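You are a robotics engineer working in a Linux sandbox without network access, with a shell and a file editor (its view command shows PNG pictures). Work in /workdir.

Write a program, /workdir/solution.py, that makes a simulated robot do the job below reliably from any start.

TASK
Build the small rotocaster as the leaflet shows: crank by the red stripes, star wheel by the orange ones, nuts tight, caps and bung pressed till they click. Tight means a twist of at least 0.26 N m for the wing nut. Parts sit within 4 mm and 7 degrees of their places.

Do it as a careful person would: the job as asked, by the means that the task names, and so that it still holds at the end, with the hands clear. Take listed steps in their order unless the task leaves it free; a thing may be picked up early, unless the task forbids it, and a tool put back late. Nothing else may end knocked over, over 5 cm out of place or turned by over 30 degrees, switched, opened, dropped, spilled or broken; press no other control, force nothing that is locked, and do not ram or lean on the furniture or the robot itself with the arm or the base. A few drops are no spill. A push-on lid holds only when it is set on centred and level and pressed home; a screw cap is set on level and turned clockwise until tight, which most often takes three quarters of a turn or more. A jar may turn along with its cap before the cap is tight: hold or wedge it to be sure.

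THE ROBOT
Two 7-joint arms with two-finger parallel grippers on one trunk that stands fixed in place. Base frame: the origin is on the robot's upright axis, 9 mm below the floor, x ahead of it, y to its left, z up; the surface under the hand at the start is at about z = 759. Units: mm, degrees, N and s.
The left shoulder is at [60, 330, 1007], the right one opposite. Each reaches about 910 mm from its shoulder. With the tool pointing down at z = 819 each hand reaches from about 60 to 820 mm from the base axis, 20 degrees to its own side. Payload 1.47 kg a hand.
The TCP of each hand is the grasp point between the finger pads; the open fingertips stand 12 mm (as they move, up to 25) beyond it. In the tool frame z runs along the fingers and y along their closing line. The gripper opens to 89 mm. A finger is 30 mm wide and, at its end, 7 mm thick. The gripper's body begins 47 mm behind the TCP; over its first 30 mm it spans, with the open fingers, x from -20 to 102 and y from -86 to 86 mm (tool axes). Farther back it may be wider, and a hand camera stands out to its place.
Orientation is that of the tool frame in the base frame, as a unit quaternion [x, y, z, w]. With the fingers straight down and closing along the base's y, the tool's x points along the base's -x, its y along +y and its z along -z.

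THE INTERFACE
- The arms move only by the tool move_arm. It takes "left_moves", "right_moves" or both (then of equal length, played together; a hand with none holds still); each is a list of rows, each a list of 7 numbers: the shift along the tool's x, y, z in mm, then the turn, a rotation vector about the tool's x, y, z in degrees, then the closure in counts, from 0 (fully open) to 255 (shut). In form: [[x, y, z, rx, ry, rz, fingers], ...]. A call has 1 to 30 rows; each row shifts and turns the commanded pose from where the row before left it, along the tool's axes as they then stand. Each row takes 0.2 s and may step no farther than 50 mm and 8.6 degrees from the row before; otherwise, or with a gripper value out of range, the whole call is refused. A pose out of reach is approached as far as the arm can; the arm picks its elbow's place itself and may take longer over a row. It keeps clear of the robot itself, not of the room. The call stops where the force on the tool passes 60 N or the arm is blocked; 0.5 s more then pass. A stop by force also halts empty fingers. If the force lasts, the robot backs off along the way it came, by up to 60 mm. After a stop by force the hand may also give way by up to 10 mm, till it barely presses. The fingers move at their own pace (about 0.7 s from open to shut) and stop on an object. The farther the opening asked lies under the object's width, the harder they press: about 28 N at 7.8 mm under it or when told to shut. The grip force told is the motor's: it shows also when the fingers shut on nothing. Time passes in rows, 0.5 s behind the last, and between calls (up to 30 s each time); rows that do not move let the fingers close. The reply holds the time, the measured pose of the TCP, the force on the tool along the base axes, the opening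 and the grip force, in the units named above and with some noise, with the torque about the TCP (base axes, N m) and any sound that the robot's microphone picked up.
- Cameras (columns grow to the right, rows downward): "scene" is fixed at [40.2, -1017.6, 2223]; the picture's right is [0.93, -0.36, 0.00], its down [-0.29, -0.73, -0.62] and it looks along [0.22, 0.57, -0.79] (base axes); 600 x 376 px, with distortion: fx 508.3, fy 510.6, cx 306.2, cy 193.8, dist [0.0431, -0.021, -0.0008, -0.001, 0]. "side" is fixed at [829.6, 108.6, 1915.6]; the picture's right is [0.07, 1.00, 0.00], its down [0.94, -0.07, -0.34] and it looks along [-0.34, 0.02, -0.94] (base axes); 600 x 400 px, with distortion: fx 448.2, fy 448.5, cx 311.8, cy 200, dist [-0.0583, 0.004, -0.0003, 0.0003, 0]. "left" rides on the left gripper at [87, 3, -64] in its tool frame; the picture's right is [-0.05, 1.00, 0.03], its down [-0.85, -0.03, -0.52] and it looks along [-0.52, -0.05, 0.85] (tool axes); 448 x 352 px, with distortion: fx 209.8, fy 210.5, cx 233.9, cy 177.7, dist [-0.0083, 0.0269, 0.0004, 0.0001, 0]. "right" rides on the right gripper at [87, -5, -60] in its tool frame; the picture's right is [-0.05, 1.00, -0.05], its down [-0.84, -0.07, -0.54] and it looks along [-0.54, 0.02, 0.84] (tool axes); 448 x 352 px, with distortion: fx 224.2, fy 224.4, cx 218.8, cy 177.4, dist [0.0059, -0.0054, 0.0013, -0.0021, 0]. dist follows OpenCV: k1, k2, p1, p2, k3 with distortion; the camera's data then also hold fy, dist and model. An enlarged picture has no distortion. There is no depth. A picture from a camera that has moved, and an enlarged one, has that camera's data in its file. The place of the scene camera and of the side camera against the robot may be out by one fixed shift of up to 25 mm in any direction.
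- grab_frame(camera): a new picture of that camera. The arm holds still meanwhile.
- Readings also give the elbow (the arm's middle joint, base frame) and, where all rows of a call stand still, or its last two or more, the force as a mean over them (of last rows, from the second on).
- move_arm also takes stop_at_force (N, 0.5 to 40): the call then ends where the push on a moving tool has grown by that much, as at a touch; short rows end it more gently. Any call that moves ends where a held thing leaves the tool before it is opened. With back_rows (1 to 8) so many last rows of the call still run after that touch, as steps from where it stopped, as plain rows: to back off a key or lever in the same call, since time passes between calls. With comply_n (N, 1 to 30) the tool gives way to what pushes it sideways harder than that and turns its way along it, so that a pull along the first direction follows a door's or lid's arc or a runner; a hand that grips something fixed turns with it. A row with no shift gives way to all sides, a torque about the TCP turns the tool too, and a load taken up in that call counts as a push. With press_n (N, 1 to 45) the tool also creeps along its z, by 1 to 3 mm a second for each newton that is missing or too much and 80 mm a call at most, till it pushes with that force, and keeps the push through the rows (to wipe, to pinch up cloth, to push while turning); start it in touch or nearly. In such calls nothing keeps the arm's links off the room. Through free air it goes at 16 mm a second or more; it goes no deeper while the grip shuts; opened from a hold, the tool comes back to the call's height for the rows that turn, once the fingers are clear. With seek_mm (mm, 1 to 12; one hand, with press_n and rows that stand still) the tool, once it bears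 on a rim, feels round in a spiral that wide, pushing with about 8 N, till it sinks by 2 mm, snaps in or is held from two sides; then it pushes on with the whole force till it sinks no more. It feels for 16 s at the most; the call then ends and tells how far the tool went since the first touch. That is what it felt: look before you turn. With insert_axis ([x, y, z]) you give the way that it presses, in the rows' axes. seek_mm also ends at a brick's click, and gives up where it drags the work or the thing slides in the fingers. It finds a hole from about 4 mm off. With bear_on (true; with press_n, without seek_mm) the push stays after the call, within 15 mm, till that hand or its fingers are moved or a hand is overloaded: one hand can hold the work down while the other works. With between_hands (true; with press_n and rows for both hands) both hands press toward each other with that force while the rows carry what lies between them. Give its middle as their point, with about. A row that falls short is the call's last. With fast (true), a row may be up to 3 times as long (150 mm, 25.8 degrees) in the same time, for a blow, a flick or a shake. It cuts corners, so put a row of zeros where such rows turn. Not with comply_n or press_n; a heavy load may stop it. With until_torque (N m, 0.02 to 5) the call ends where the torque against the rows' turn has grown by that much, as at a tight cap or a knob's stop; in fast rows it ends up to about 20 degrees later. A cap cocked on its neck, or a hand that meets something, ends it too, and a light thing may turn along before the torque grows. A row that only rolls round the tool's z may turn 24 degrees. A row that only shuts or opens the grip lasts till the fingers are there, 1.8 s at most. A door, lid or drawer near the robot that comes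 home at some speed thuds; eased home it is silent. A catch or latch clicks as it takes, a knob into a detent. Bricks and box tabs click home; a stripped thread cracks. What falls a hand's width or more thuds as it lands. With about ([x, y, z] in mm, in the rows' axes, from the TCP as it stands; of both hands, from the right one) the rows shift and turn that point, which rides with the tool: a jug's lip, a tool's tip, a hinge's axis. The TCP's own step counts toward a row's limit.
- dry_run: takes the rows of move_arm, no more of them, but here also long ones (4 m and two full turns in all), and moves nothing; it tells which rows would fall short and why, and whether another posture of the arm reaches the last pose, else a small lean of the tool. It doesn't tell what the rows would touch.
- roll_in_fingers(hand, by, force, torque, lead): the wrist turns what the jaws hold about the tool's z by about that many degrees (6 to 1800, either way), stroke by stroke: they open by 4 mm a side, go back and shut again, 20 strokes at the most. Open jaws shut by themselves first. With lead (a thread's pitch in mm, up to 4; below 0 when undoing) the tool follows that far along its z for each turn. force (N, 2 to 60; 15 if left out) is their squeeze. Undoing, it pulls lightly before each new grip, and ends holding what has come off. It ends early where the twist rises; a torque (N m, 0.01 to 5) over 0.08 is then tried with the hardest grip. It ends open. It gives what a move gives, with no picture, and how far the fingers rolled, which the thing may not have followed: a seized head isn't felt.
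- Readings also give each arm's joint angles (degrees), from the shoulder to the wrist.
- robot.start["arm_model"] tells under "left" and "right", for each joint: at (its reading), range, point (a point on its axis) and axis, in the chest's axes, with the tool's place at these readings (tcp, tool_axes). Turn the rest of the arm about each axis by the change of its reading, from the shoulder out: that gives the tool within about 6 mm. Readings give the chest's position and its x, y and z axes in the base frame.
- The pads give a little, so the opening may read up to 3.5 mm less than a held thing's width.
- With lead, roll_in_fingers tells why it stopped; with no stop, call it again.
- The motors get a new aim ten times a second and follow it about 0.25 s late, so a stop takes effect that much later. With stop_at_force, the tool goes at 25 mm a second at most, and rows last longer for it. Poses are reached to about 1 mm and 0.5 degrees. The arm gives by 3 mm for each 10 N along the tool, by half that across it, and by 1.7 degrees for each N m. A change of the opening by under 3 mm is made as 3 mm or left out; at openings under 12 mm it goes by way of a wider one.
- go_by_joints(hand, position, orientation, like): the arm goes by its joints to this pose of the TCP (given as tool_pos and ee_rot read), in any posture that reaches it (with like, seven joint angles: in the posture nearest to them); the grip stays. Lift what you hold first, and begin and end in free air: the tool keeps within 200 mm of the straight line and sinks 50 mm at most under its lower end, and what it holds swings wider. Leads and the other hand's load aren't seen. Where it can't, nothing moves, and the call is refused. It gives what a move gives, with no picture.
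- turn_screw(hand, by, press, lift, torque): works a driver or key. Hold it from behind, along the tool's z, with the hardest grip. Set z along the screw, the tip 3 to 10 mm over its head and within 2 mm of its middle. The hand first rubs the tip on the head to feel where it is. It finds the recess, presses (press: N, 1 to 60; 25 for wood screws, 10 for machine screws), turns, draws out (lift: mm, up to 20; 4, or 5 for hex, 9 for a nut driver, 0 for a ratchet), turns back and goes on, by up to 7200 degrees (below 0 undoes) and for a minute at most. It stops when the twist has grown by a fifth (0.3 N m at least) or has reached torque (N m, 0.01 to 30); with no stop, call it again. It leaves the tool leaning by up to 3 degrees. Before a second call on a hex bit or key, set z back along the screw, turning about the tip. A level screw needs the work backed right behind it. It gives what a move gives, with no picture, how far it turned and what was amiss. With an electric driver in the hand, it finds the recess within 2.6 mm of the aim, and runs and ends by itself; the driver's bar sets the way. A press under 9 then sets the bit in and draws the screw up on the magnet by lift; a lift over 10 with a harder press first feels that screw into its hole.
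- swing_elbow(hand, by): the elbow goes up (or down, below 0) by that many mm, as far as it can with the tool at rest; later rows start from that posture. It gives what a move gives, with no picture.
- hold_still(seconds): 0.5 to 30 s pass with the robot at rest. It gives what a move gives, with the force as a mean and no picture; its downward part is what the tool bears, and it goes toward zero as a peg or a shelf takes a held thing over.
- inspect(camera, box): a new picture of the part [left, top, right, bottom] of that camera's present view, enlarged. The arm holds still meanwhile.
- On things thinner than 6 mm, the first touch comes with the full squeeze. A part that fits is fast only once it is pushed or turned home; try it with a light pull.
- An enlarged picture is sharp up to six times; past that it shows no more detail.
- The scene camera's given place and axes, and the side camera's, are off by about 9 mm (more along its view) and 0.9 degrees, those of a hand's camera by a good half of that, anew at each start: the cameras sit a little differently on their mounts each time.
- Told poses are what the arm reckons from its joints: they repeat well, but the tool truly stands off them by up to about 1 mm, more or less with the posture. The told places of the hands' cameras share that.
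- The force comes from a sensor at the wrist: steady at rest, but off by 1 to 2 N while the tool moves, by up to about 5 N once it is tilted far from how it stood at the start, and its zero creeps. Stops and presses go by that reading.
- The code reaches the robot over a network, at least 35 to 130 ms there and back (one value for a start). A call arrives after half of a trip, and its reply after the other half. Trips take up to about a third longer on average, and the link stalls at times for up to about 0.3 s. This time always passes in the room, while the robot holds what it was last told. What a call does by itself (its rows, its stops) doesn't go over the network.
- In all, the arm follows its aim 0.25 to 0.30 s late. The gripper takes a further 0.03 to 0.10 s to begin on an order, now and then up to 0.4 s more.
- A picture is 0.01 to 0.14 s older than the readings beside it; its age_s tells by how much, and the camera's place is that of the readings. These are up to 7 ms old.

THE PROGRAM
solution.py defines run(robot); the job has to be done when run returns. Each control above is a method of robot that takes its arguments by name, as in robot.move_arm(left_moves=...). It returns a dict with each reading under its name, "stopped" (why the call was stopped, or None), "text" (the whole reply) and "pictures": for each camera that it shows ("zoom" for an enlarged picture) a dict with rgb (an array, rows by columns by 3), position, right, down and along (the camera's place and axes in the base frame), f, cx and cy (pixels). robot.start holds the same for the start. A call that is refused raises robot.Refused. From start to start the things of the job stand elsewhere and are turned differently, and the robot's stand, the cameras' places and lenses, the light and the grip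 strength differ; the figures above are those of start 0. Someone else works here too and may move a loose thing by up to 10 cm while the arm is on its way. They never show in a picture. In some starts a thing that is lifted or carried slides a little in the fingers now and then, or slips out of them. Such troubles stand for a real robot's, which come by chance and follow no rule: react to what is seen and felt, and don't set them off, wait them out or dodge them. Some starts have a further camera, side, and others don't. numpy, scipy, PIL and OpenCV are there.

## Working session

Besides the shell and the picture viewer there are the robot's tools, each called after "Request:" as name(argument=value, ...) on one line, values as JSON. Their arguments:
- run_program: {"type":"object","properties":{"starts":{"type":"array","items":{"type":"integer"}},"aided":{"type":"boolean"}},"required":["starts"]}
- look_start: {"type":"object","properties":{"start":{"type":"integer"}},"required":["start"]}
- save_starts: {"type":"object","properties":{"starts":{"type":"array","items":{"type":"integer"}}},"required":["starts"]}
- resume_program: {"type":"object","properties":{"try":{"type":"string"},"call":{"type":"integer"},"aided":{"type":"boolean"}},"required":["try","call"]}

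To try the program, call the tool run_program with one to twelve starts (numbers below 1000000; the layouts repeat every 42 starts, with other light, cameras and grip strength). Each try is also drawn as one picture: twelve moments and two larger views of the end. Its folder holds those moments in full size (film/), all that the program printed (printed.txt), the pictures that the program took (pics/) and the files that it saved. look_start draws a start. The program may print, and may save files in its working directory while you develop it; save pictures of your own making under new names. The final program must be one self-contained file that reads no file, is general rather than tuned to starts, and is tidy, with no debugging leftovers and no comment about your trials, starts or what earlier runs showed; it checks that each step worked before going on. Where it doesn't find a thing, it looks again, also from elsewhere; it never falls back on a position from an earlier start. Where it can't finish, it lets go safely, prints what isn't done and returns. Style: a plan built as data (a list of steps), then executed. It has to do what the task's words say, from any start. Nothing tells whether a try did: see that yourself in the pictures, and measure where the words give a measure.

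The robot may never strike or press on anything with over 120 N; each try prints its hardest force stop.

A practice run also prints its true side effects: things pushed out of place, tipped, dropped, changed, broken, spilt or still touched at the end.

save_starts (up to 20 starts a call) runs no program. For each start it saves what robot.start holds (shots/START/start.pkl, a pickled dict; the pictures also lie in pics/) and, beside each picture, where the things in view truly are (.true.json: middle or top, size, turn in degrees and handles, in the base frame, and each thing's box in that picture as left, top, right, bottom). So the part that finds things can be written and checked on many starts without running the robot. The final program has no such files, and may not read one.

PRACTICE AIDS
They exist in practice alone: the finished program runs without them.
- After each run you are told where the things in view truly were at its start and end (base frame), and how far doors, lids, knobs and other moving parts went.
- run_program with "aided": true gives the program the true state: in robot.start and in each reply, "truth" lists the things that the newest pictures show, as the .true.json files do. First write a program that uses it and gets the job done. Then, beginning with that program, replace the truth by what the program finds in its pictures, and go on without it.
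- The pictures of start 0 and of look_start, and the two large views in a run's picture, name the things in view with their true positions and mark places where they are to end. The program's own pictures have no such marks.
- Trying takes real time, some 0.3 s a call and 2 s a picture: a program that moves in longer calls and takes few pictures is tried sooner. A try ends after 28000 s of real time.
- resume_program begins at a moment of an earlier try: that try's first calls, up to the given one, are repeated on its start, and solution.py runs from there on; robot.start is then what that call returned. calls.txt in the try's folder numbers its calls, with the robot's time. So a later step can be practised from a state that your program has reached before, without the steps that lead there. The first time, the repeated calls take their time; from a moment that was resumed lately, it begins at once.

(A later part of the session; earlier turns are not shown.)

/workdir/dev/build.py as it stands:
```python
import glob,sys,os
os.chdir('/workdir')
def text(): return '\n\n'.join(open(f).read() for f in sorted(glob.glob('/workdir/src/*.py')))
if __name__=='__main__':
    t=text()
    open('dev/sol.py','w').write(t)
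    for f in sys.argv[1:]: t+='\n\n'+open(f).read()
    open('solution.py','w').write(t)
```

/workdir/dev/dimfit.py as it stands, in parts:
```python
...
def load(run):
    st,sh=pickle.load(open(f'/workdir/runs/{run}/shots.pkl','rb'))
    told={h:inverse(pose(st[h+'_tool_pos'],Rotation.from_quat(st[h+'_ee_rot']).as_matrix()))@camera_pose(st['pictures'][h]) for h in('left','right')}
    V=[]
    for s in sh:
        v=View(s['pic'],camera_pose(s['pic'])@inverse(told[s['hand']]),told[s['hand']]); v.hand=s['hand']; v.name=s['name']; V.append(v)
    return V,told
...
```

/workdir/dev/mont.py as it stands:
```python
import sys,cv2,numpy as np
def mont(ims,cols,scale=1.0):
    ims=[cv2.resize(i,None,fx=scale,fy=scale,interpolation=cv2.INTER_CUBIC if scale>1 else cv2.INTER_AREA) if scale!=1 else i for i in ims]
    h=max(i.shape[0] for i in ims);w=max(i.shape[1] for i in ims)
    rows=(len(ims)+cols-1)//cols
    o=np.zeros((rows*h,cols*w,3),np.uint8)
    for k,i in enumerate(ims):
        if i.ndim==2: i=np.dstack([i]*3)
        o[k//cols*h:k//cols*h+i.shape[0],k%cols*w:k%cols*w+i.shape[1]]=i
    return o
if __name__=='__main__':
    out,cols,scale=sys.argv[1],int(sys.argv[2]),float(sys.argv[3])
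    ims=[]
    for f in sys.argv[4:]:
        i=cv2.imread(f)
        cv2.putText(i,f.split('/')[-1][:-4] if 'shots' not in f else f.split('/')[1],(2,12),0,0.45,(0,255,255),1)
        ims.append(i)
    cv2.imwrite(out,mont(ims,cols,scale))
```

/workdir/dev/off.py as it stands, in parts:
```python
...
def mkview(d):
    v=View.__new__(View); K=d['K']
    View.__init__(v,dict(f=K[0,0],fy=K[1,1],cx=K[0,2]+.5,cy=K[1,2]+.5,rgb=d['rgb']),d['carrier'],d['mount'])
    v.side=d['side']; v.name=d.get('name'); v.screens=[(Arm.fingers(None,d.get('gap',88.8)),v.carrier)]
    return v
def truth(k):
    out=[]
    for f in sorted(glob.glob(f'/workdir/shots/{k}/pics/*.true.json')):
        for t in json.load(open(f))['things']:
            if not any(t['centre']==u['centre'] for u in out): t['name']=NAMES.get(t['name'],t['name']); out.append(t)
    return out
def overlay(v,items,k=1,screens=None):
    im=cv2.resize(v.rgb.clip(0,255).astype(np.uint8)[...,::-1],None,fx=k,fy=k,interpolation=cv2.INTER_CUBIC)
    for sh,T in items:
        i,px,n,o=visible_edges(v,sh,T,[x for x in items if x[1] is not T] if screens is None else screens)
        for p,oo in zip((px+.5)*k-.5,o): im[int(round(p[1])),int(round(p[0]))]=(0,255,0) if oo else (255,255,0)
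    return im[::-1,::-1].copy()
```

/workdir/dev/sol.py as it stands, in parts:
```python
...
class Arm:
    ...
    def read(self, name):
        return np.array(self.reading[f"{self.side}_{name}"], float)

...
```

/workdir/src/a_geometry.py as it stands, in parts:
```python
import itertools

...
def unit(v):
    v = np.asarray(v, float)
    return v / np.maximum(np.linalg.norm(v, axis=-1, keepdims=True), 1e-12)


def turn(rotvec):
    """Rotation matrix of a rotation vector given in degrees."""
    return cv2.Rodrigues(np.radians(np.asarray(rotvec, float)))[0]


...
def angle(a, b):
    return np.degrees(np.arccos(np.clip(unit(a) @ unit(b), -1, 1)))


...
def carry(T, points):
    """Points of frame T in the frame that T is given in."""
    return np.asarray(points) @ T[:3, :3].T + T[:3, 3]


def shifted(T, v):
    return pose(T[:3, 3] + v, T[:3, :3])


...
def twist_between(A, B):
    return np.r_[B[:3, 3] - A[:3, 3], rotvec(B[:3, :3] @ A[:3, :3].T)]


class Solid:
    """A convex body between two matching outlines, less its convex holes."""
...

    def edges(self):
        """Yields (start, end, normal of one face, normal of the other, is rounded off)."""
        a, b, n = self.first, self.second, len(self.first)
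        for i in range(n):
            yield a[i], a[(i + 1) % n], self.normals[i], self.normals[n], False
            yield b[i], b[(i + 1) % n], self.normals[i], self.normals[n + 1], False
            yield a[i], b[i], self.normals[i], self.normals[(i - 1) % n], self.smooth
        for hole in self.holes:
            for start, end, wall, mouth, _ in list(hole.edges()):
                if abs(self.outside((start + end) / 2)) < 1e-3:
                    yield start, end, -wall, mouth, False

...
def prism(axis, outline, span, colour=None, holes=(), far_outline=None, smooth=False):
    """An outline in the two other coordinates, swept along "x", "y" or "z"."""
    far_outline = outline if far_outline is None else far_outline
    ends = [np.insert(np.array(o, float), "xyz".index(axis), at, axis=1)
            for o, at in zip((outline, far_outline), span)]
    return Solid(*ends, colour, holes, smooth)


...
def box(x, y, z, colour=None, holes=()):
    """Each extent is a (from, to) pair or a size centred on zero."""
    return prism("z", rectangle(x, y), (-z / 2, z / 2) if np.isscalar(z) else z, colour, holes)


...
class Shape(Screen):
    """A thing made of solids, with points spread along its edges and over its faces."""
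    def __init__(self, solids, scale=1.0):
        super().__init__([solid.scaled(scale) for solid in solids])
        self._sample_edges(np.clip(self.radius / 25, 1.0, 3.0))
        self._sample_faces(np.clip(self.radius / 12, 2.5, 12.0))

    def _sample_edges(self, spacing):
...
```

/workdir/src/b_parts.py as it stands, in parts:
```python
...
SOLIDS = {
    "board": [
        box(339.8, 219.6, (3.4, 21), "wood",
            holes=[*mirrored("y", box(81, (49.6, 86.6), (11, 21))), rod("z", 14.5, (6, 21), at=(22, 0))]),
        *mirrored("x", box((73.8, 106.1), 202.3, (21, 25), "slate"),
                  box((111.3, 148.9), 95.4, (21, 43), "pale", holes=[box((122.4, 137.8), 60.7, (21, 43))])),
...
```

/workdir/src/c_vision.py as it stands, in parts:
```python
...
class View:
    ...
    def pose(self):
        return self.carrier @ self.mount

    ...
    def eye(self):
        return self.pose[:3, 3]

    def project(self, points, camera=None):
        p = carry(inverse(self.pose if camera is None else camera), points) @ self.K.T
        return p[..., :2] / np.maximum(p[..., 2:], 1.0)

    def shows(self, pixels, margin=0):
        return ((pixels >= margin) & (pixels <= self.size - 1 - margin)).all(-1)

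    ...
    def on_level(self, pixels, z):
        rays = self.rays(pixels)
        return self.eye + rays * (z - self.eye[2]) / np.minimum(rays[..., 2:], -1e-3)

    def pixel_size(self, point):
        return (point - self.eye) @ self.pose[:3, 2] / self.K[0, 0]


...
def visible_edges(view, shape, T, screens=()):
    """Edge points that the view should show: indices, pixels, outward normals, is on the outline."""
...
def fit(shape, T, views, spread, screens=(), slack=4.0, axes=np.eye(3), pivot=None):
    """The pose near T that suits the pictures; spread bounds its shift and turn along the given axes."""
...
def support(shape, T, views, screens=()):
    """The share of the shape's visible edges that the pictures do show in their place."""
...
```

View /workdir/pics/a.png

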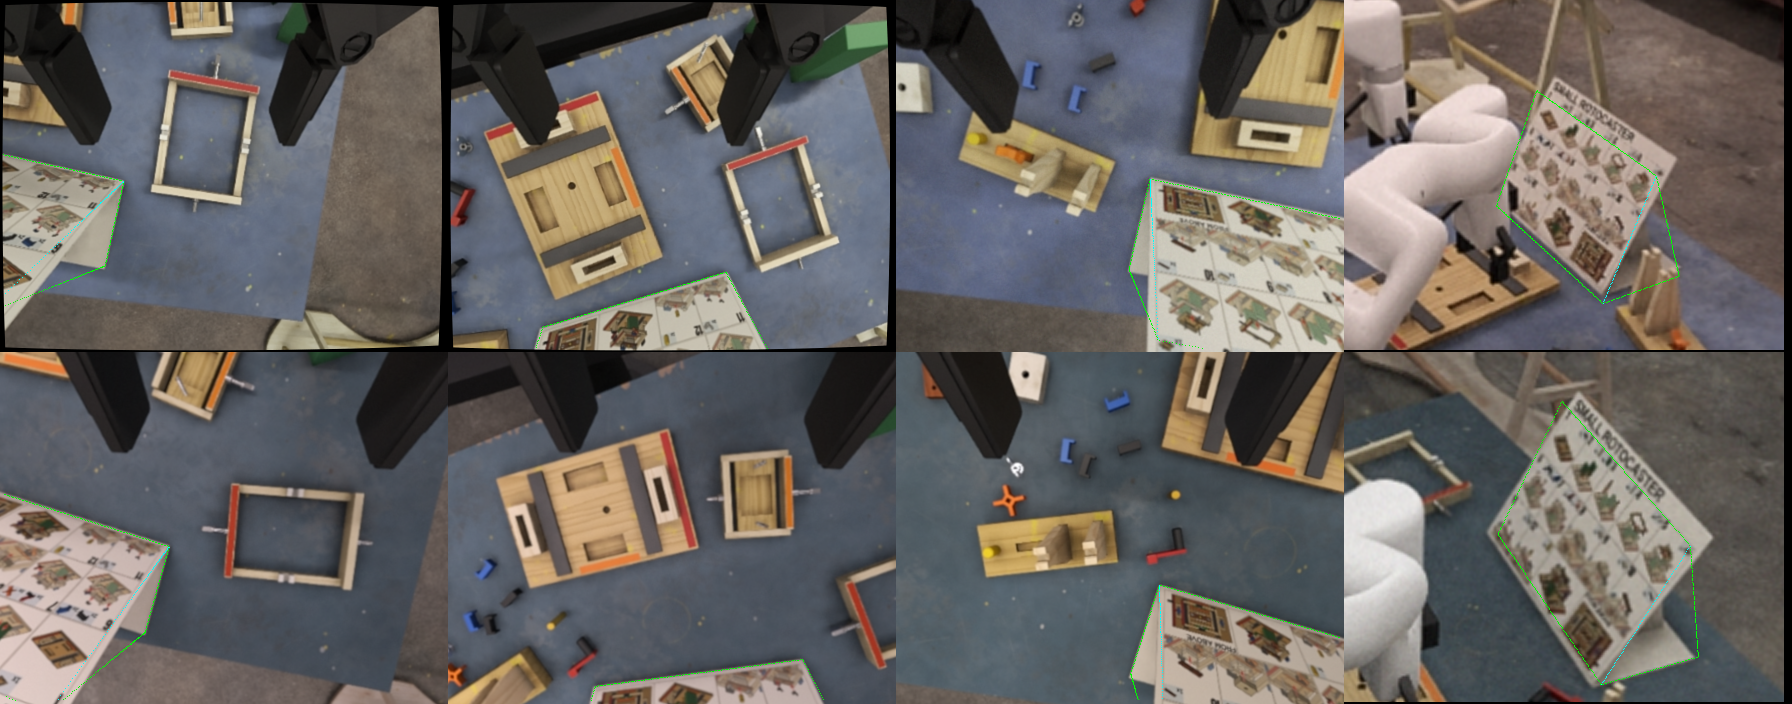

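```bash
cd /workdir && cat >> src/b_parts.py <<'E'
LEAFLET = [prism("y", [(0, 0), (4, 0), (139, 290), (135, 290)], (-207, 207), "paper"),
           box((4, 188), 414, (0, 2), "paper")]

# For each kind of thing: the colour it is spotted by, the turns that leave it unchanged,
# and those of its axes that may point up while it lies about.
ROUND = [turn(Z * a) for a in range(0, 360, 30)]
SINGLE, HALF_TURN = ROUND[:1], ROUND[::6]
BRICK = [A @ B for A in HALF_TURN for B in (np.eye(3), turn(X * 180))]
Kind = collections.namedtuple("Kind", "colour symmetry ups")
KINDS = {
    "board": Kind("red", SINGLE, [Z]),
    "leaflet": Kind("paper", SINGLE, [Z]),
    "rack": Kind("wood", SINGLE, [Z]),
    "upright": Kind("pale", HALF_TURN, [Z, Y]),
    "outer frame": Kind("red", SINGLE, [Z]),
    "inner frame": Kind("orange", SINGLE, [Z]),
    "rest": Kind("green", BRICK, [Z, Y, X]),
    "batten": Kind("brown", BRICK, [Z, Y]),
    "crank": Kind("red", SINGLE, [Z, -Z]),
    "star wheel": Kind("orange", [A @ turn(Y * a) for A in BRICK for a in (0, 90)], [Z, Y]),
    "lower mould": Kind("white", HALF_TURN, [Z, -Z, Y, X]),
    "upper mould": Kind("white", HALF_TURN, [Z, -Z, Y, X]),
    "bung": Kind("yellow", ROUND, [Z, -Z, X]),
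    "peg": Kind("ochre", [A @ B for A in ROUND for B in BRICK[:2]], [Z, X]),
    "blue cap": Kind("blue", HALF_TURN, [Z, Y, -Z, X]),
    "black cap": Kind("black", HALF_TURN, [Z, Y, -Z, X]),
    "wing nut": Kind("steel", HALF_TURN, [Z, unit([0, 1, -0.41])]),
}
E
sed -i 's/^import itertools/import collections\nimport functools\nimport itertools/' src/a_geometry.py
cat > src/cc_spotting.py <<'E'
# ---------------------------------------------------------------------------
# Spotting things by their colours
# ---------------------------------------------------------------------------

# As logarithms of ratios to the blue table: redness, blueness, their spread, least and most brightness.
COLOURS = {
    "table": (0, 0, 0.045, -0.45, 0.2), "blue": (-0.27, 0.3, 0.13, -1.3, 0.4),
    "green": (-0.38, -0.54, 0.18, -1.2, 0.6), "red": (0.9, -0.2, 0.18, -1, 0.5),
    "orange": (0.62, -0.8, 0.17, -0.7, 0.7), "brown": (0.55, -0.53, 0.14, -1, 0.2),
    "ochre": (0.27, -0.8, 0.17, -0.8, 0.8), "yellow": (0.22, -1.1, 0.2, -0.8, 0.8),
    "wood": (0.24, -0.58, 0.15, -0.5, 0.8), "pale": (0.18, -0.32, 0.11, -0.3, 1.1),
    "white": (0.13, -0.2, 0.08, -0.1, 1.2), "paper": (0.17, -0.27, 0.14, -0.3, 1.2),
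    "slate": (0.12, -0.19, 0.07, -0.6, 0.1), "black": (0.1, -0.14, 0.08, -2, -0.35),
    "steel": (0.1, -0.13, 0.09, 0.25, 1.5)}


def tints(rgb):
    """Each pixel's redness, blueness and brightness against the table's."""
    logs = np.log(cv2.GaussianBlur(rgb, (0, 0), 0.7) + 8)
    tint = np.dstack([logs[..., 0] - logs[..., 1], logs[..., 2] - logs[..., 1], logs.mean(-1)])
    blueness = tint[..., 1] - tint[..., 0]
    table = (blueness > 0.1) & (blueness < 0.55) & (tint[..., 2] > 3.9)
    if table.mean() < 0.03:
        return tint - [-0.12, 0.15, np.median(tint[..., 2]) - 0.4]
    for _ in range(2):
        tint -= np.median(tint[table], axis=0)
        table = (np.abs(tint) < [0.06, 0.06, 0.5]).all(-1)
    coarse = cv2.resize(np.dstack([tint * table[..., None], table]), None, None, 0.125, 0.125, cv2.INTER_AREA)
    local = cv2.resize(cv2.GaussianBlur(coarse, (0, 0), 5), table.shape[::-1])
    return tint - local[..., :3] / (local[..., 3:] + 0.02)


class Palette(dict):
    """For each colour, how much every pixel of a view looks like it rather than like the table."""

    def __init__(self, view):
        self.tint = tints(view.rgb)
        self.rival = self.likeness("table") + 0.12

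    def likeness(self, colour):
        red, blue, spread, dark, bright = COLOURS[colour]
        redness, blueness, brightness = self.tint.transpose(2, 0, 1)
        beyond = (brightness - np.clip(brightness, dark, bright)) / 0.12
        return np.exp(-(((redness - red) ** 2 + (blueness - blue) ** 2) / spread ** 2 + beyond ** 2) / 2)

    def __missing__(self, colour):
        own = self.likeness(colour)
        self[colour] = (1.12 * own / (own + (0.12 if colour == "table" else self.rival))).astype(np.float32)
        return self[colour]


def paint(canvas, pixels, value):
    hull = cv2.convexHull(np.clip(pixels * 8, -1e5, 1e5).round().astype(np.int32))
    cv2.fillConvexPoly(canvas, hull, value, shift=3)


def covered(view, screens):
    """The pixels that show the fingers or any of the screens."""
    canvas = np.zeros(view.size[::-1], np.uint8)
    for shape, T in [*view.screens, *screens]:
        for solid in shape.solids:
            points = carry(T, solid.vertices)
            if view.pixel_size(points).max() > 0:
                paint(canvas, view.project(points), 1)
    return cv2.dilate(canvas, np.ones((5, 5))) > 0


class Matcher:
    """Compares drawings of a shape with the colours of a view, shrunk by `zoom`."""
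    BORDER, UNSEEN = 200, 0.3

    def __init__(self, view, shape, hidden, zoom):
        self.view, self.shape, self.zoom = view, shape, zoom
        self.colours = sorted({solid.colour for solid in shape.solids})
        maps = [view.palette[colour] for colour in self.colours]
        maps = [np.where(hidden, np.float32(self.UNSEEN), m) for m in maps + [np.max(maps, axis=0)]]
        self.maps = [np.pad(cv2.resize(m, None, None, zoom, zoom, cv2.INTER_AREA), self.BORDER,
                            constant_values=self.UNSEEN) for m in maps]

    def best(self, T, reach):
        """How well the shape can be made to match by moving it up to `reach` pixels, and its pose then."""
        solids = sorted(self.shape.solids, key=lambda solid: (solid.vertices @ T[2, :3]).max())
        pixels = self.view.project(carry(T, np.vstack([solid.vertices for solid in solids])))
        pixels = (pixels + 0.5) * self.zoom - 0.5 + self.BORDER
        reach = int(reach * self.zoom)
        low = np.maximum(pixels.min(0) - 3, reach).astype(int)
        high = np.minimum(pixels.max(0) + 5, np.array(self.maps[0].shape[::-1]) - reach).astype(int)
        if (high - low < 3).any():
            return 0.0, T
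        labels = np.zeros((high - low)[::-1] * 3, np.uint8)
        corners = np.split((pixels - low) * 3 + 1, np.cumsum([len(solid.vertices) for solid in solids]))
        for solid, outline in zip(solids, corners):
            paint(labels, outline, self.colours.index(solid.colour) + 1)
        labels = labels[1::3, 1::3]
        areas = [labels == i + 1 for i in range(len(self.colours))]
        weights = np.sqrt([area.sum() + 1e-6 for area in areas])
        areas.append((cv2.dilate(labels, np.ones((5, 5))) > 0) & (labels == 0))
        window = tuple(slice(a - reach, b + reach) for a, b in zip(low[::-1], high[::-1]))
        scores = sum(cv2.matchTemplate(m[window], np.float32(area * weight / max(area.sum(), 1)), cv2.TM_CCORR)
                     for m, area, weight in zip(self.maps, areas, [*weights / weights.sum(), -0.6]))
        _, score, _, at = cv2.minMaxLoc(scores)
        middle = carry(T, self.shape.middle)
        moved = self.view.on_level(self.view.project(middle) + (np.array(at) - reach) / self.zoom, middle[2])
        return score, shifted(T, moved - middle)


def blobs(view, colour, hidden):
    """Yields the centre, half the extent and the area, in pixels, of each patch of a colour."""
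    mask = (view.palette[colour] > 0.5) & ~hidden
    joined = cv2.morphologyEx(mask.astype(np.uint8), cv2.MORPH_CLOSE, np.ones((3, 3)))
    _, _, stats, centres = cv2.connectedComponentsWithStats(joined)
    for i in np.argsort(-stats[1:, 4])[:8] + 1:
        yield centres[i], stats[i, 2:4].max() / 2, stats[i, 4]


def attitudes(up, symmetry, step):
    """The distinct ways, `step` degrees apart, in which a thing can lie with this axis up."""
    level = turn(X * 180) if up[2] < -0.99 else turn(unit(np.cross(up, Z)) * angle(up, Z))
    folds = sum(angle(R @ up, up) < 1 for R in symmetry)
    return [turn(Z * yaw) @ level for yaw in np.arange(0, 360 / folds if folds < 12 else 1, step)]


def spot(view, shape, kind, floors, screens):
    """Yields (score, pose) for what may be this shape, lying at one of the heights floors(point) gives."""
    hidden = covered(view, screens)
    marks = np.vstack([solid.vertices for solid in shape.solids if solid.colour == kind.colour])
    mark, least_area = (marks.min(0) + marks.max(0)) / 2, np.prod(np.sort(np.ptp(marks, axis=0))[1:]) / 16
    for centre, extent, area in blobs(view, kind.colour, hidden):
        levels = floors(view, centre)
        grain = view.pixel_size(view.on_level(centre, min(levels, default=0)))
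        if not levels or area * grain ** 2 < least_area:
            continue
        matcher = Matcher(view, shape, hidden, min(1, np.sqrt(shape.radius) * 3 * grain / shape.radius))
        for floor, up in itertools.product(levels, kind.ups):
            trials = []
            for R in attitudes(up, kind.symmetry, np.clip(800 / shape.radius, 6, 15)):
                height = floor - ((shape.vertices - mark) @ R[2]).min()
                T = pose(view.on_level(centre, height) - R @ mark, R)
                trials.append(matcher.best(T, min(extent, 60) + 0.3 * shape.radius / grain))
            trials.sort(key=lambda trial: -trial[0])
            tried = []
            for score, T in trials:
                if score > max(0.15, trials[0][0] - 0.12) and len(tried) < 3 and all(
                        np.linalg.norm(twist_between(T, other)[3:]) > 25 for other in tried):
                    tried.append(T)
                    slack = 2 + 2 * grain + shape.radius / 12
                    T = fit(shape, T, [view], [slack, slack, 0.5, 0.01, 0.01, 8], screens, slack)
                    yield np.sqrt(max(matcher.best(T, 0)[0], 0)) * support(shape, T, [view], screens), T
E
python3 - <<'E'
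p='/workdir/src/c_vision.py'; t=open(p).read()
t=t.replace('''    def project(self, points''','''    @functools.cached_property
    def palette(self):
        return Palette(self)

    def project(self, points''')
open(p,'w').write(t)
E
python3 dev/build.py; cat >> dev/off.py <<'E'
def views(k,run='008'):
    D,s,z=pickle.load(open(f'/workdir/runs/{run}_start{k}/cal.pkl','rb')); V=[]
    for d in D:
        v=mkview(d); v.mount=d['cal']; v.hand=v.side; V.append(v)
    return V,s,z
E
cat > dev/tmp.py <<'E'
from off import *
ims=[]
for k in map(int,sys.argv[2:]):
    V,s,z=views(k); tr=truth(k)
    SH={n:Shape(SOLIDS[n],s) for n in SOLIDS}; SH['leaflet']=Shape(LEAFLET)
    for v in [v for v in V if v.name==sys.argv[1]]:
        items=[]; txt=[]; t=time.time()
        for n in KINDS:
            if n in('upright','bung'): continue
            c=sorted(spot(v,SH[n],KINDS[n],lambda v,p:[z],items),key=lambda c:-c[0]); got=[]
            for sc,T in c:
                m=carry(T,SH[n].middle)
                if sc>.3 and all(np.linalg.norm(m-g)>SH[n].radius for g in got):
                    got.append(m); e=min([np.linalg.norm(m-t['centre']) for t in tr if t['name']==n],default=-1)
                    txt.append(f'{n}:{sc:.2f}/{e:.0f}')
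                    if sc>.5: items.append((SH[n],T))
        print(k,f'{time.time()-t:.1f}s',' '.join(txt)); ims.append(overlay(v,items))
cv2.imwrite('pics/a.png',mont(ims[:16],4))
E
python3 dev/tmp.py wide 7 13
```

```text
7 7.3s board:0.53/3 leaflet:0.31/-1 outer frame:0.68/1 inner frame:0.61/1 rest:0.65/1 rest:0.42/7 lower mould:0.40/678 lower mould:0.37/926 lower mould:0.32/654 lower mould:0.31/934 upper mould:0.39/1001 upper mould:0.37/660 upper mould:0.37/992 black cap:0.37/1024 black cap:0.36/577 black cap:0.33/638 wing nut:0.41/-1 wing nut:0.34/-1 wing nut:0.31/-1
7 11.6s board:0.39/1 rack:0.37/-1 outer frame:0.56/2 batten:0.35/381 star wheel:0.37/218 star wheel:0.34/243 lower mould:0.42/363 lower mould:0.40/475 lower mould:0.40/1161 lower mould:0.40/931 lower mould:0.39/653 lower mould:0.38/461 lower mould:0.38/686 lower mould:0.37/948 lower mould:0.36/976 lower mould:0.35/1046 lower mould:0.33/408 lower mould:0.31/593 lower mould:0.31/303 lower mould:0.30/1111 upper mould:0.41/1189 upper mould:0.40/346 upper mould:0.39/606 upper mould:0.38/992 upper mould:0.38/1147 upper mould:0.35/543 upper mould:0.35/453 upper mould:0.34/668 upper mould:0.34/1001 upper mould:0.33/1058 upper mould:0.33/1019 upper mould:0.31/349 upper mould:0.31/593 upper mould:0.31/408 peg:0.63/0 peg:0.51/153 peg:0.46/34 peg:0.43/516 peg:0.43/965 peg:0.33/496 peg:0.33/75 peg:0.32/226 black cap:0.32/485 black cap:0.31/744 black cap:0.31/615 wing nut:0.55/-1 wing nut:0.38/-1 wing nut:0.37/-1 wing nut:0.36/-1 wing nut:0.33/-1 wing nut:0.33/-1 wing nut:0.32/-1 wing nut:0.32/-1 wing nut:0.32/-1
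7 11.1s board:0.66/1 rack:0.47/-1 rack:0.34/-1 outer frame:0.57/3 rest:0.84/0 rest:0.50/54 batten:0.53/1 batten:0.31/459 lower mould:0.83/119 lower mould:0.52/0 lower mould:0.42/569 lower mould:0.39/863 lower mould:0.34/533 lower mould:0.34/350 lower mould:0.30/310 upper mould:0.41/569 upper mould:0.41/203 upper mould:0.38/855 upper mould:0.34/547 upper mould:0.34/471 upper mould:0.32/501 upper mould:0.32/541 upper mould:0.31/242 peg:0.50/364 peg:0.46/1 peg:0.45/121 peg:0.40/229 peg:0.39/283 peg:0.38/217 peg:0.35/248 peg:0.34/236 peg:0.31/248 blue cap:0.66/1 blue cap:0.61/1 black cap:0.68/214 black cap:0.66/1 black cap:0.43/977 black cap:0.31/95 black cap:0.31/540 wing nut:0.42/-1 wing nut:0.35/-1 wing nut:0.34/-1 wing nut:0.33/-1 wing nut:0.33/-1 wing nut:0.31/-1 wing nut:0.31/-1 wing nut:0.31/-1
7 11.5s rack:0.50/-1 batten:0.38/680 crank:0.52/1 lower mould:0.42/121 lower mould:0.39/1000 lower mould:0.34/569 lower mould:0.32/593 upper mould:0.44/4 upper mould:0.36/511 upper mould:0.34/898 upper mould:0.34/481 upper mould:0.33/759 peg:0.36/874 blue cap:0.63/2 black cap:0.63/710 black cap:0.56/214 black cap:0.48/820 black cap:0.37/532 black cap:0.33/445 black cap:0.33/883 black cap:0.33/207 wing nut:0.42/-1 wing nut:0.34/-1
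7 7.9s leaflet:0.39/-1 rack:0.47/-1 batten:0.32/674 crank:0.67/1 crank:0.30/47 star wheel:0.44/23 lower mould:0.43/569 lower mould:0.37/833 lower mould:0.36/429 lower mould:0.34/811 upper mould:0.42/488 upper mould:0.39/716 upper mould:0.34/357 upper mould:0.32/694 peg:0.57/99 peg:0.37/201 peg:0.37/214 peg:0.32/23 black cap:0.47/672 black cap:0.42/577 black cap:0.42/618 black cap:0.41/688 black cap:0.40/723 black cap:0.40/1058 black cap:0.39/790 black cap:0.34/742 black cap:0.31/734 wing nut:0.45/-1 wing nut:0.37/-1 wing nut:0.35/-1 wing nut:0.31/-1 wing nut:0.31/-1
7 8.1s board:0.58/4 leaflet:0.33/-1 rack:0.66/-1 rack:0.47/-1 batten:0.51/1 batten:0.30/827 lower mould:0.49/122 lower mould:0.44/560 lower mould:0.34/596 lower mould:0.33/27 upper mould:0.57/2 upper mould:0.37/478 upper mould:0.35/500 upper mould:0.32/107 upper mould:0.32/390 peg:0.54/1 peg:0.43/260 peg:0.41/541 peg:0.40/259 peg:0.35/260 peg:0.33/526 peg:0.33/222 peg:0.32/228 peg:0.31/210 blue cap:0.60/3 black cap:0.51/213 black cap:0.40/713 black cap:0.36/766 black cap:0.32/118 wing nut:0.65/-1 wing nut:0.47/-1 wing nut:0.37/-1 wing nut:0.37/-1 wing nut:0.36/-1 wing nut:0.35/-1 wing nut:0.33/-1 wing nut:0.33/-1 wing nut:0.31/-1
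7 11.3s board:0.62/5 rack:0.63/-1 rack:0.31/-1 batten:0.77/1 batten:0.31/491 crank:0.51/2 lower mould:0.60/120 lower mould:0.45/1 lower mould:0.32/498 upper mould:0.46/122 upper mould:0.36/458 peg:0.58/1 peg:0.44/289 peg:0.44/314 peg:0.42/232 peg:0.41/296 peg:0.38/266 peg:0.37/224 peg:0.36/423 peg:0.35/287 peg:0.31/406 peg:0.31/270 blue cap:0.50/1 blue cap:0.49/3 black cap:0.72/2 black cap:0.62/213 black cap:0.36/562 black cap:0.35/107 black cap:0.33/387 black cap:0.31/518 wing nut:0.60/-1 wing nut:0.53/-1 wing nut:0.40/-1 wing nut:0.38/-1 wing nut:0.37/-1 wing nut:0.37/-1 wing nut:0.36/-1 wing nut:0.33/-1 wing nut:0.33/-1 wing nut:0.32/-1
13 10.7s board:0.40/4 leaflet:0.44/-1 rack:0.38/-1 outer frame:0.57/1 inner frame:0.40/1 rest:0.72/0 rest:0.53/1 batten:0.34/477 crank:0.31/659 lower mould:0.42/1204 lower mould:0.41/1024 lower mould:0.35/1322 lower mould:0.31/1261 upper mould:0.41/1038 upper mould:0.38/1298 upper mould:0.33/1146 upper mould:0.32/1422 peg:0.53/773 peg:0.53/738 peg:0.44/800 peg:0.33/877 peg:0.32/874 black cap:0.38/870 black cap:0.31/973 wing nut:0.46/-1 wing nut:0.41/-1 wing nut:0.33/-1 wing nut:0.30/-1
13 9.7s rack:0.39/-1 outer frame:0.62/1 rest:0.37/51 batten:0.37/409 batten:0.33/1153 star wheel:0.36/510 lower mould:0.38/640 lower mould:0.35/1104 lower mould:0.32/1155 lower mould:0.31/1213 upper mould:0.39/719 upper mould:0.37/1260 upper mould:0.33/1308 upper mould:0.32/732 upper mould:0.31/1125 peg:0.54/1454 peg:0.46/735 peg:0.44/1515 peg:0.40/777 peg:0.35/685 peg:0.34/777 black cap:0.31/1116 black cap:0.31/1269 black cap:0.31/1099 black cap:0.30/1062 wing nut:0.39/-1 wing nut:0.38/-1 wing nut:0.36/-1 wing nut:0.32/-1
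13 9.5s board:0.66/2 rack:0.48/-1 outer frame:0.63/1 inner frame:0.52/1 rest:0.79/1 batten:0.79/0 batten:0.31/420 lower mould:0.54/1090 lower mould:0.38/819 upper mould:0.42/835 upper mould:0.34/849 peg:0.39/642 peg:0.37/710 peg:0.36/431 peg:0.36/740 peg:0.34/407 blue cap:0.66/175 black cap:0.43/472 black cap:0.40/704 wing nut:0.41/-1 wing nut:0.34/-1 wing nut:0.31/-1
13 10.0s rack:0.56/-1 batten:0.35/200 crank:0.56/2 crank:0.43/51 star wheel:0.45/2 lower mould:0.70/204 lower mould:0.55/3 lower mould:0.38/210 lower mould:0.38/465 lower mould:0.33/394 lower mould:0.32/391 upper mould:0.36/325 upper mould:0.35/393 upper mould:0.32/252 upper mould:0.31/338 peg:0.48/2 peg:0.37/466 peg:0.35/465 peg:0.31/669 blue cap:0.58/175 blue cap:0.51/3 black cap:0.67/1 black cap:0.48/545 black cap:0.41/657 black cap:0.39/539 black cap:0.36/199 black cap:0.36/361 black cap:0.35/231 black cap:0.34/258 black cap:0.34/382 wing nut:0.32/-1 wing nut:0.31/-1 wing nut:0.30/-1
13 12.0s rack:0.70/-1 rack:0.36/-1 batten:0.34/249 batten:0.30/937 crank:0.61/2 star wheel:0.82/1 star wheel:0.37/282 lower mould:0.53/19 lower mould:0.44/204 lower mould:0.44/644 lower mould:0.38/436 lower mould:0.37/527 lower mould:0.34/751 lower mould:0.33/653 lower mould:0.33/740 lower mould:0.31/424 upper mould:0.46/1 upper mould:0.40/561 upper mould:0.38/502 upper mould:0.36/473 upper mould:0.34/651 upper mould:0.33/385 upper mould:0.32/599 peg:0.61/7 peg:0.55/24 peg:0.49/598 peg:0.43/605 peg:0.41/663 peg:0.41/688 peg:0.38/446 peg:0.37/343 peg:0.37/404 peg:0.37/300 peg:0.37/631 peg:0.36/504 peg:0.34/542 peg:0.30/569 blue cap:0.52/2 black cap:0.63/1 black cap:0.51/3 black cap:0.43/376 black cap:0.43/356 black cap:0.37/535 black cap:0.32/500 black cap:0.31/503 wing nut:0.49/-1 wing nut:0.39/-1 wing nut:0.33/-1 wing nut:0.32/-1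 wing nut:0.31/-1 wing nut:0.30/-1
13 11.5s board:0.59/1 rack:0.42/-1 rack:0.40/-1 rack:0.30/-1 batten:0.67/1 batten:0.36/395 crank:0.50/2 lower mould:0.45/4 lower mould:0.38/776 lower mould:0.36/595 lower mould:0.36/848 lower mould:0.32/399 upper mould:0.48/202 upper mould:0.39/818 upper mould:0.37/583 upper mould:0.35/701 upper mould:0.32/880 upper mould:0.32/331 peg:0.60/430 peg:0.45/631 peg:0.43/490 peg:0.43/442 peg:0.39/658 peg:0.33/698 peg:0.32/654 blue cap:0.56/175 black cap:0.65/1 black cap:0.47/591 black cap:0.37/56 black cap:0.33/256 black cap:0.33/139 black cap:0.32/503 wing nut:0.51/-1 wing nut:0.46/-1 wing nut:0.39/-1 wing nut:0.36/-1 wing nut:0.35/-1 wing nut:0.34/-1 wing nut:0.33/-1 wing nut:0.32/-1 wing nut:0.31/-1 wing nut:0.31/-1
13 10.8s board:0.54/3 rack:0.67/-1 rack:0.36/-1 batten:0.65/1 batten:0.39/471 batten:0.39/785 crank:0.69/2 star wheel:0.79/2 lower mould:0.58/201 lower mould:0.49/521 lower mould:0.47/1 lower mould:0.46/445 lower mould:0.38/495 lower mould:0.34/539 upper mould:0.56/405 upper mould:0.52/202 upper mould:0.49/331 upper mould:0.47/465 upper mould:0.40/721 upper mould:0.31/882 upper mould:0.30/651 peg:0.33/649 peg:0.32/728 peg:0.31/683 blue cap:0.59/174 blue cap:0.56/2 black cap:0.66/1 black cap:0.50/17 black cap:0.34/189 black cap:0.33/301 wing nut:0.40/-1 wing nut:0.38/-1 wing nut:0.36/-1 wing nut:0.36/-1 wing nut:0.34/-1 wing nut:0.33/-1 wing nut:0.31/-1 wing nut:0.31/-1 wing nut:0.31/-1
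```

View /workdir/pics/a.png

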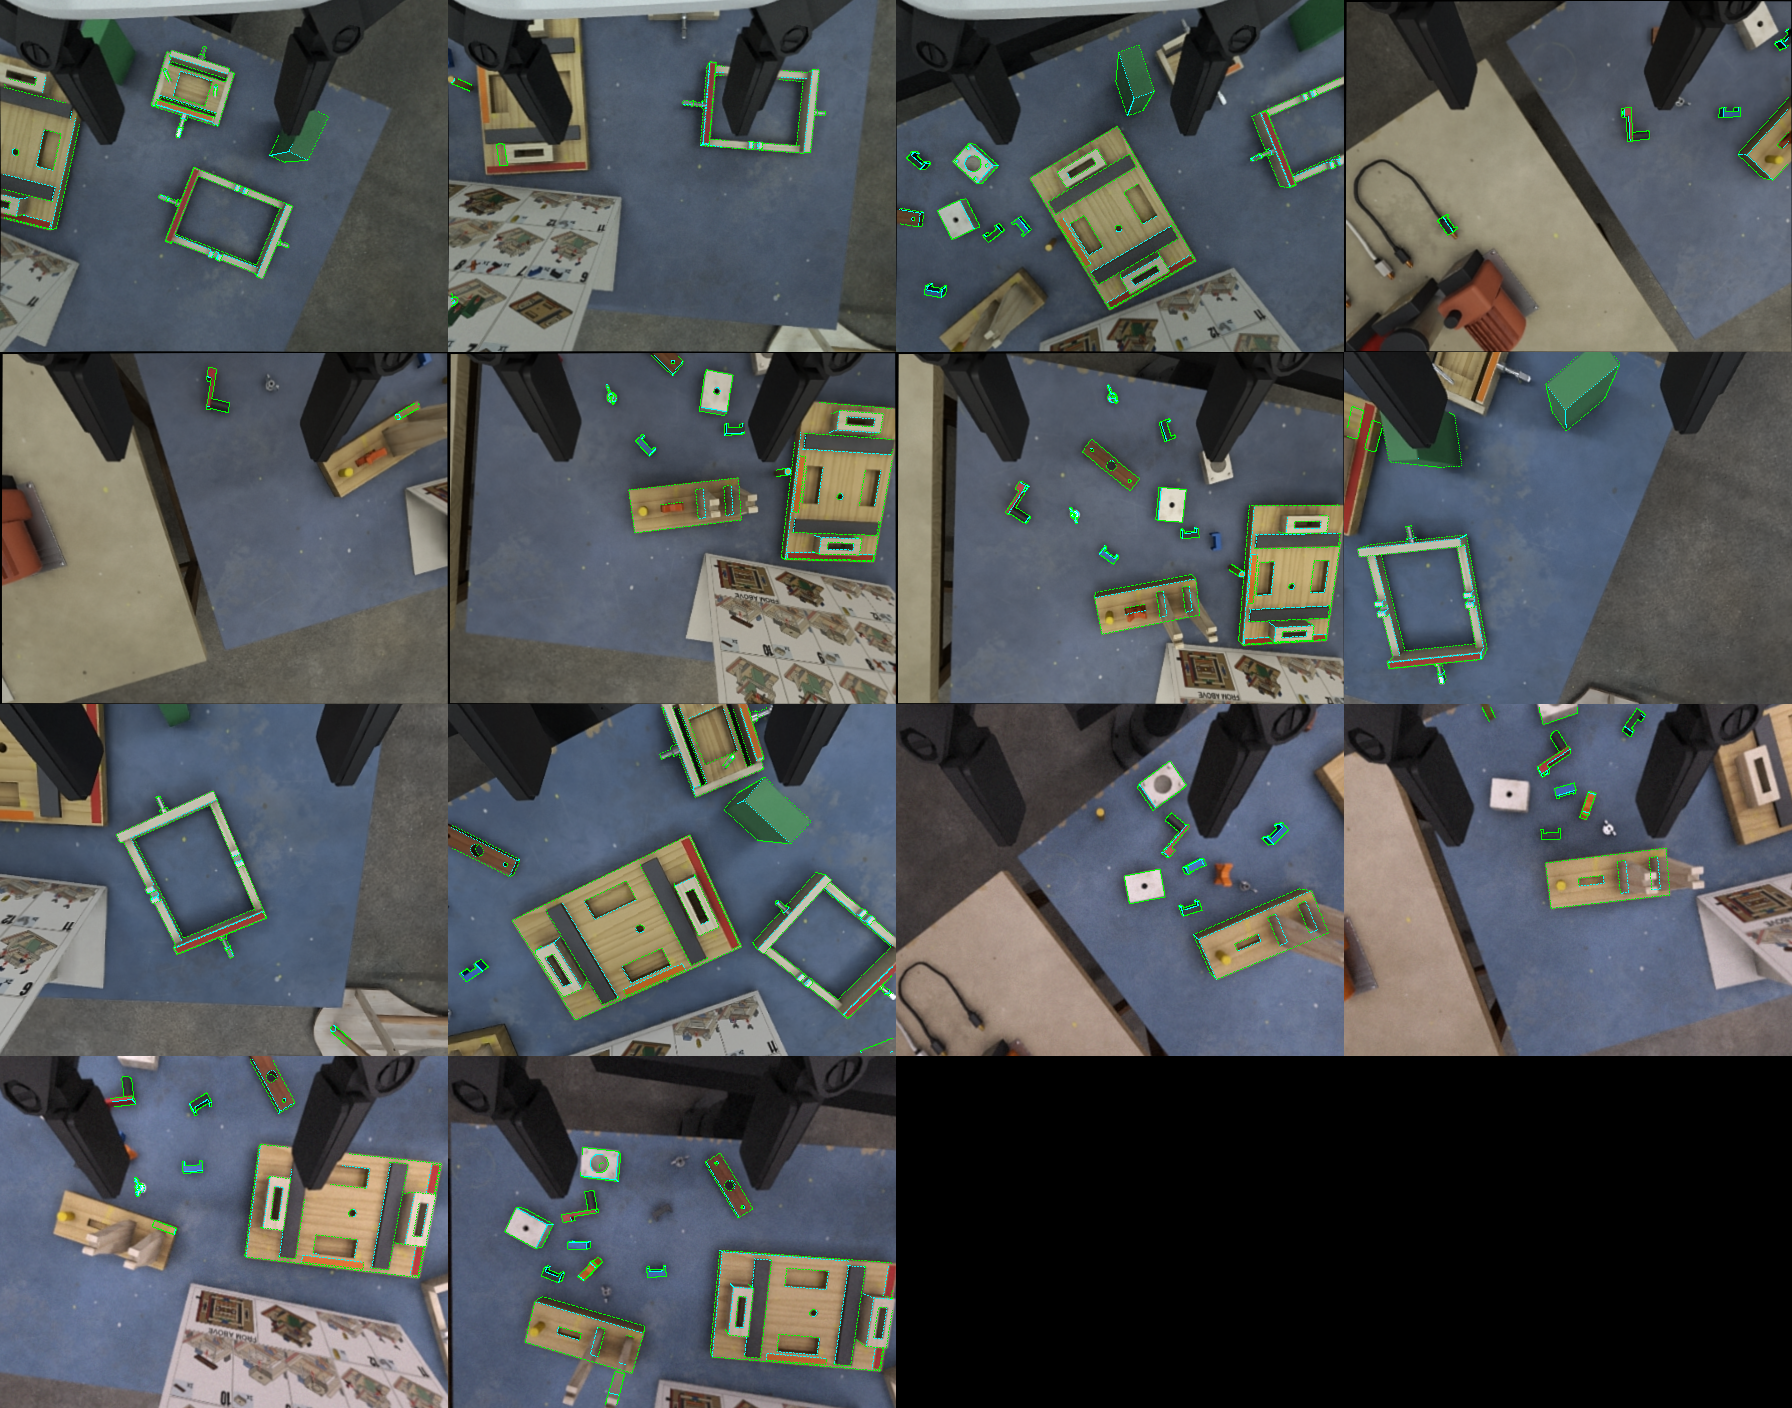

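```bash
cd /workdir && python3 - <<'E'
p='/workdir/src/cc_spotting.py'; t=open(p).read()
t=t[:t.index("def blobs(")]+'''def blobs(view, colour, hidden):
    """Yields the centre, half the extent and the area, in pixels, of each patch of a colour."""
    mask = (view.palette[colour] > 0.5) & view.palette.over_table & ~hidden
    joined = cv2.morphologyEx(mask.astype(np.uint8), cv2.MORPH_CLOSE, np.ones((3, 3)))
    _, _, stats, centres = cv2.connectedComponentsWithStats(joined)
    for i in np.argsort(-stats[1:, 4])[:6] + 1:
        yield centres[i], stats[i, 2:4].max() / 2, stats[i, 4]


def attitudes(up, symmetry, step):
    """The distinct ways, `step` degrees apart, in which a thing can lie with this axis up."""
    level = turn(X * 180) if up[2] < -0.99 else turn(unit(np.cross(up, Z)) * angle(up, Z))
    folds = sum(angle(R @ up, up) < 1 for R in symmetry)
    return [turn(Z * yaw) @ level for yaw in np.arange(0, 360 / folds if folds < 12 else 1, step)]


def explained(view, shape, T, hidden):
    """The share of the contrast within the shape's outline that its own edges account for."""
    pixels = visible_edges(view, shape, T)[1]
    rows, columns = np.nonzero(covered(view, [(shape, T)]) & ~hidden)
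    if not len(rows) or not len(pixels):
        return 0.0
    near = 1.5 + shape.spacing / 2 / view.pixel_size(carry(T, shape.middle))
    distances = cKDTree(pixels).query(np.c_[columns, rows], distance_upper_bound=near)[0]
    contrast = view.palette.contrast[rows, columns]
    return contrast @ (distances < near) / (contrast.sum() + 1e-6)


def merit(shape, T, views, screens):
    """From 0 to 1, how well the views bear out that the shape stands at T."""
    total, weights = 0.0, 0.15
    for view in views:
        points = carry(T, shape.skin)
        pixels = view.project(points)
        pixels = pixels[view.shows(pixels) & (view.pixel_size(points) > 0)].astype(int)
        if len(pixels) > 0.2 * len(points):
            hidden = covered(view, screens)
            weight = ((~hidden[pixels[:, 1], pixels[:, 0]]).sum() / len(points)) ** 3
            colours = Matcher(view, shape, hidden, view.pixel_size(points).mean()).best(T, 0)[0]
            edges = support(shape, T, [view], screens) * explained(view, shape, T, hidden)
            total, weights = total + weight * np.sqrt(max(colours, 0) * edges), weights + weight
    return total / weights


def spot(view, shape, kind, floors, screens):
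    """Yields poses of what may be this shape, lying at one of the heights that floors(view, pixel) gives."""
    hidden = covered(view, screens)
    marks = np.vstack([solid.vertices for solid in shape.solids if solid.colour == kind.colour])
    mark, least_area = (marks.min(0) + marks.max(0)) / 2, np.prod(np.sort(np.ptp(marks, axis=0))[1:]) / 12
    for centre, extent, area in blobs(view, kind.colour, hidden):
        levels = floors(view, centre)
        grain = view.pixel_size(view.on_level(centre, levels[0]))
        if area * grain ** 2 < least_area:
            continue
        matcher, trials = Matcher(view, shape, hidden, grain), []
        for floor, up in itertools.product(levels, kind.ups):
            for R in attitudes(up, kind.symmetry, np.clip(800 / shape.radius, 6, 15)):
                height = floor - ((shape.vertices - mark) @ R[2]).min()
                T = pose(view.on_level(centre, height) - R @ mark, R)
                trials.append(matcher.best(T, min(extent, 60) + 0.3 * shape.radius / grain))
        trials.sort(key=lambda trial: -trial[0])
        tried, slack = [], 2 + 2 * grain + shape.radius / 12
        for score, T in trials:
            if score < max(0.2, trials[0][0] - 0.15) or len(tried) > len(kind.ups) * len(levels):
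                break
            if all(np.abs(twist_between(T, other)[2:] / [4, 20, 20, 20]).max() > 1 for other in tried):
                tried.append(T)
                yield fit(shape, T, [view], [slack, slack, 0.5, 0.01, 0.01, 8], screens, slack)
'''
t=t.replace('''        self.rival = self.likeness("table") + 0.12
''','''        self.rival = self.likeness("table") + 0.12
        self.contrast = (np.array(np.gradient(np.sqrt(view.light), axis=(0, 1))) ** 2).sum((0, 3))
        table = cv2.erode(np.uint8(cv2.blur(self["table"], (7, 7)) > 0.6), np.ones((13, 13)))
        if table.any():
            paint(table, np.argwhere(table)[:, ::-1], 1)
        self.over_table = cv2.dilate(table, np.ones((11, 11))) > 0
''')
t=t.replace('''    """Compares drawings of a shape with the colours of a view, shrunk by `zoom`."""''','''    """Compares drawings of a shape with the colours of a view whose pixels are `grain` mm wide."""''')
t=t.replace('''    def __init__(self, view, shape, hidden, zoom):
''','''    def __init__(self, view, shape, hidden, grain):
        zoom = np.clip(3 * grain / np.sqrt(shape.radius), 0.1, 1)
''')
t=t.replace('''    canvas = np.zeros(view.size[::-1], np.uint8)
''','''    canvas = np.uint8(view.rgb.max(-1) == 0)
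''')
open(p,'w').write(t)
p='/workdir/src/a_geometry.py'; t=open(p).read()
t=t.replace('''        self._sample_edges(np.clip(self.radius / 25, 1.0, 3.0))
''','''        self.spacing = np.clip(self.radius / 25, 1.0, 3.0)
        self._sample_edges(self.spacing)
''')
t=t.replace('''    def edges(self):''','''    def moved(self, T):
        return Solid(carry(T, self.first), carry(T, self.second), self.colour,
                     [hole.moved(T) for hole in self.holes], self.smooth)

    def edges(self):''')
open(p,'w').write(t)
p='/workdir/src/b_parts.py'; t=open(p).read()
t=t.replace('''LEAFLET =''','''IN_RACK = [("upright", pose((x, 0, 8), turn(Z * 90))) for x in (30, 90)] + [("bung", pose((-90, 0, 27)))]
SOLIDS["full rack"] = SOLIDS["rack"] + [solid.moved(T) for name, T in IN_RACK for solid in SOLIDS[name]]
LEAFLET =''').replace('''    "rack": Kind("wood", SINGLE, [Z]),''','''    "full rack": Kind("wood", SINGLE, [Z]),''')
open(p,'w').write(t)
E
python3 dev/build.py
cat > dev/tmp.py <<'E'
from off import *
ims=[]
for k in map(int,sys.argv[2:]):
    V,s,z=views(k); tr=truth(k); V=[v for v in V if v.name==sys.argv[1]]
    SH={n:Shape(SOLIDS[n],s) for n in SOLIDS}; SH['leaflet']=Shape(LEAFLET)
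    items=[]; txt=[]
    for n in KINDS:
        if n in('upright','bung'): continue
        t=time.time(); sh=SH[n]
        c=sorted([(merit(sh,T,[v],items),T) for v in V for T in spot(v,sh,KINDS[n],lambda v,p:[z],items)],key=lambda c:-c[0]); u=[]
        for sc,T in c:
            if len(u)<8 and not any(np.linalg.norm(carry(T,sh.middle)-carry(U,sh.middle))<8 and abs(T[2,:3]@U[2,:3])>.9 for _,U in u):
                T=fit(sh,T,V,[4,4,.5,.01,.01,4],items,4); u.append((merit(sh,T,V,items),T))
        u.sort(key=lambda c:-c[0]); got=[]; o=''
        for sc,T in u:
            m=carry(T,SH[n].middle)
            if all(np.linalg.norm(m-g)>SH[n].radius for g in got) and len(got)<3:
                got.append(m); e=min([np.linalg.norm(m-t['centre']) for t in tr if t['name']==n],default=-1)
                o+=f' {sc:.2f}/{e:.0f}'+'xyz'[np.abs(T[2,:3]).argmax()]+('-' if T[2,2]<-.3 else '')
                if len(got)<=1+(n in('rest','blue cap','black cap','wing nut')): items=items+[(SH[n],T)]
        txt.append(f'{n}({time.time()-t:.0f}s){o}')
    print(k,'; '.join(txt)); ims+=[overlay(v,items) for v in V[3:]]
cv2.imwrite('pics/a.png',mont(ims[:16],4))
E
python3 dev/tmp.py wide 1 2 7 13
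```

```text
1 board(4s) 0.58/3z; leaflet(5s) 0.12/-1z 0.10/-1z 0.05/-1z; full rack(4s) 0.60/-1z 0.19/-1z; outer frame(2s) 0.65/3z; inner frame(2s) 0.58/2z; rest(1s) 0.74/1z 0.64/2z; batten(1s) 0.64/1z 0.08/219y; crank(1s) 0.51/1z; star wheel(0s); lower mould(6s) 0.59/184z- 0.56/1z 0.29/902y; upper mould(5s) 0.58/184z- 0.30/611y 0.27/872y; peg(0s) 0.53/1z; blue cap(2s) 0.68/1y 0.63/86y; black cap(4s) 0.63/1z 0.58/1y 0.31/519z-; wing nut(5s) 0.48/-1z 0.33/-1z 0.28/-1y-
2 board(5s) 0.48/2z 0.10/509z; leaflet(4s) 0.10/-1z 0.05/-1z 0.04/-1z; full rack(4s) 0.62/-1z 0.15/-1z; outer frame(2s) 0.61/4z; inner frame(3s) 0.54/4z; rest(1s) 0.67/3z 0.62/3z; batten(2s) 0.73/2z 0.15/295y; crank(1s) 0.57/1z; star wheel(1s) 0.55/1y 0.17/292z; lower mould(5s) 0.58/1z 0.53/135z- 0.33/741y; upper mould(4s) 0.60/1z 0.33/622z 0.30/371y; peg(1s) 0.56/1z; blue cap(3s) 0.57/1y 0.55/1y; black cap(5s) 0.53/2z 0.52/76y; wing nut(6s) 0.55/-1z 0.43/-1z 0.35/-1z
7 board(5s) 0.64/3z; leaflet(5s) 0.18/-1z 0.10/-1z 0.07/-1z; full rack(3s) 0.65/-1z 0.24/-1z 0.14/-1z; outer frame(2s) 0.64/1z 0.11/1128z; inner frame(1s) 0.59/1z; rest(1s) 0.72/0z 0.37/1z; batten(1s) 0.64/1z 0.19/65z; crank(0s) 0.59/1z; star wheel(0s) 0.10/219z; lower mould(5s) 0.67/120z- 0.59/1z 0.35/601y; upper mould(4s) 0.61/121z- 0.37/633z- 0.34/597y; peg(0s); blue cap(2s) 0.66/2y 0.65/1y; black cap(4s) 0.66/1y 0.60/213y 0.34/313z; wing nut(5s) 0.64/-1z 0.53/-1z 0.43/-1y-
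13 board(6s) 0.65/2z 0.09/463z 0.07/773z; leaflet(5s) 0.08/-1z 0.08/-1z 0.08/-1z; full rack(5s) 0.18/-1z 0.16/-1z 0.13/-1z; outer frame(2s) 0.67/1z; inner frame(4s) 0.42/2z 0.16/633z; rest(1s) 0.74/1z 0.67/0z; batten(3s) 0.68/1z 0.22/494y; crank(1s) 0.62/2z; star wheel(0s) 0.66/1z; lower mould(7s) 0.61/203z- 0.59/1z 0.36/858z-; upper mould(6s) 0.63/202z- 0.36/584y 0.35/870z; peg(2s) 0.46/1z 0.30/697x 0.29/719x; blue cap(3s) 0.68/175y 0.61/1z; black cap(5s) 0.61/1y 0.36/242z 0.35/472z-; wing nut(7s) 0.46/-1z 0.45/-1z 0.42/-1y-
```

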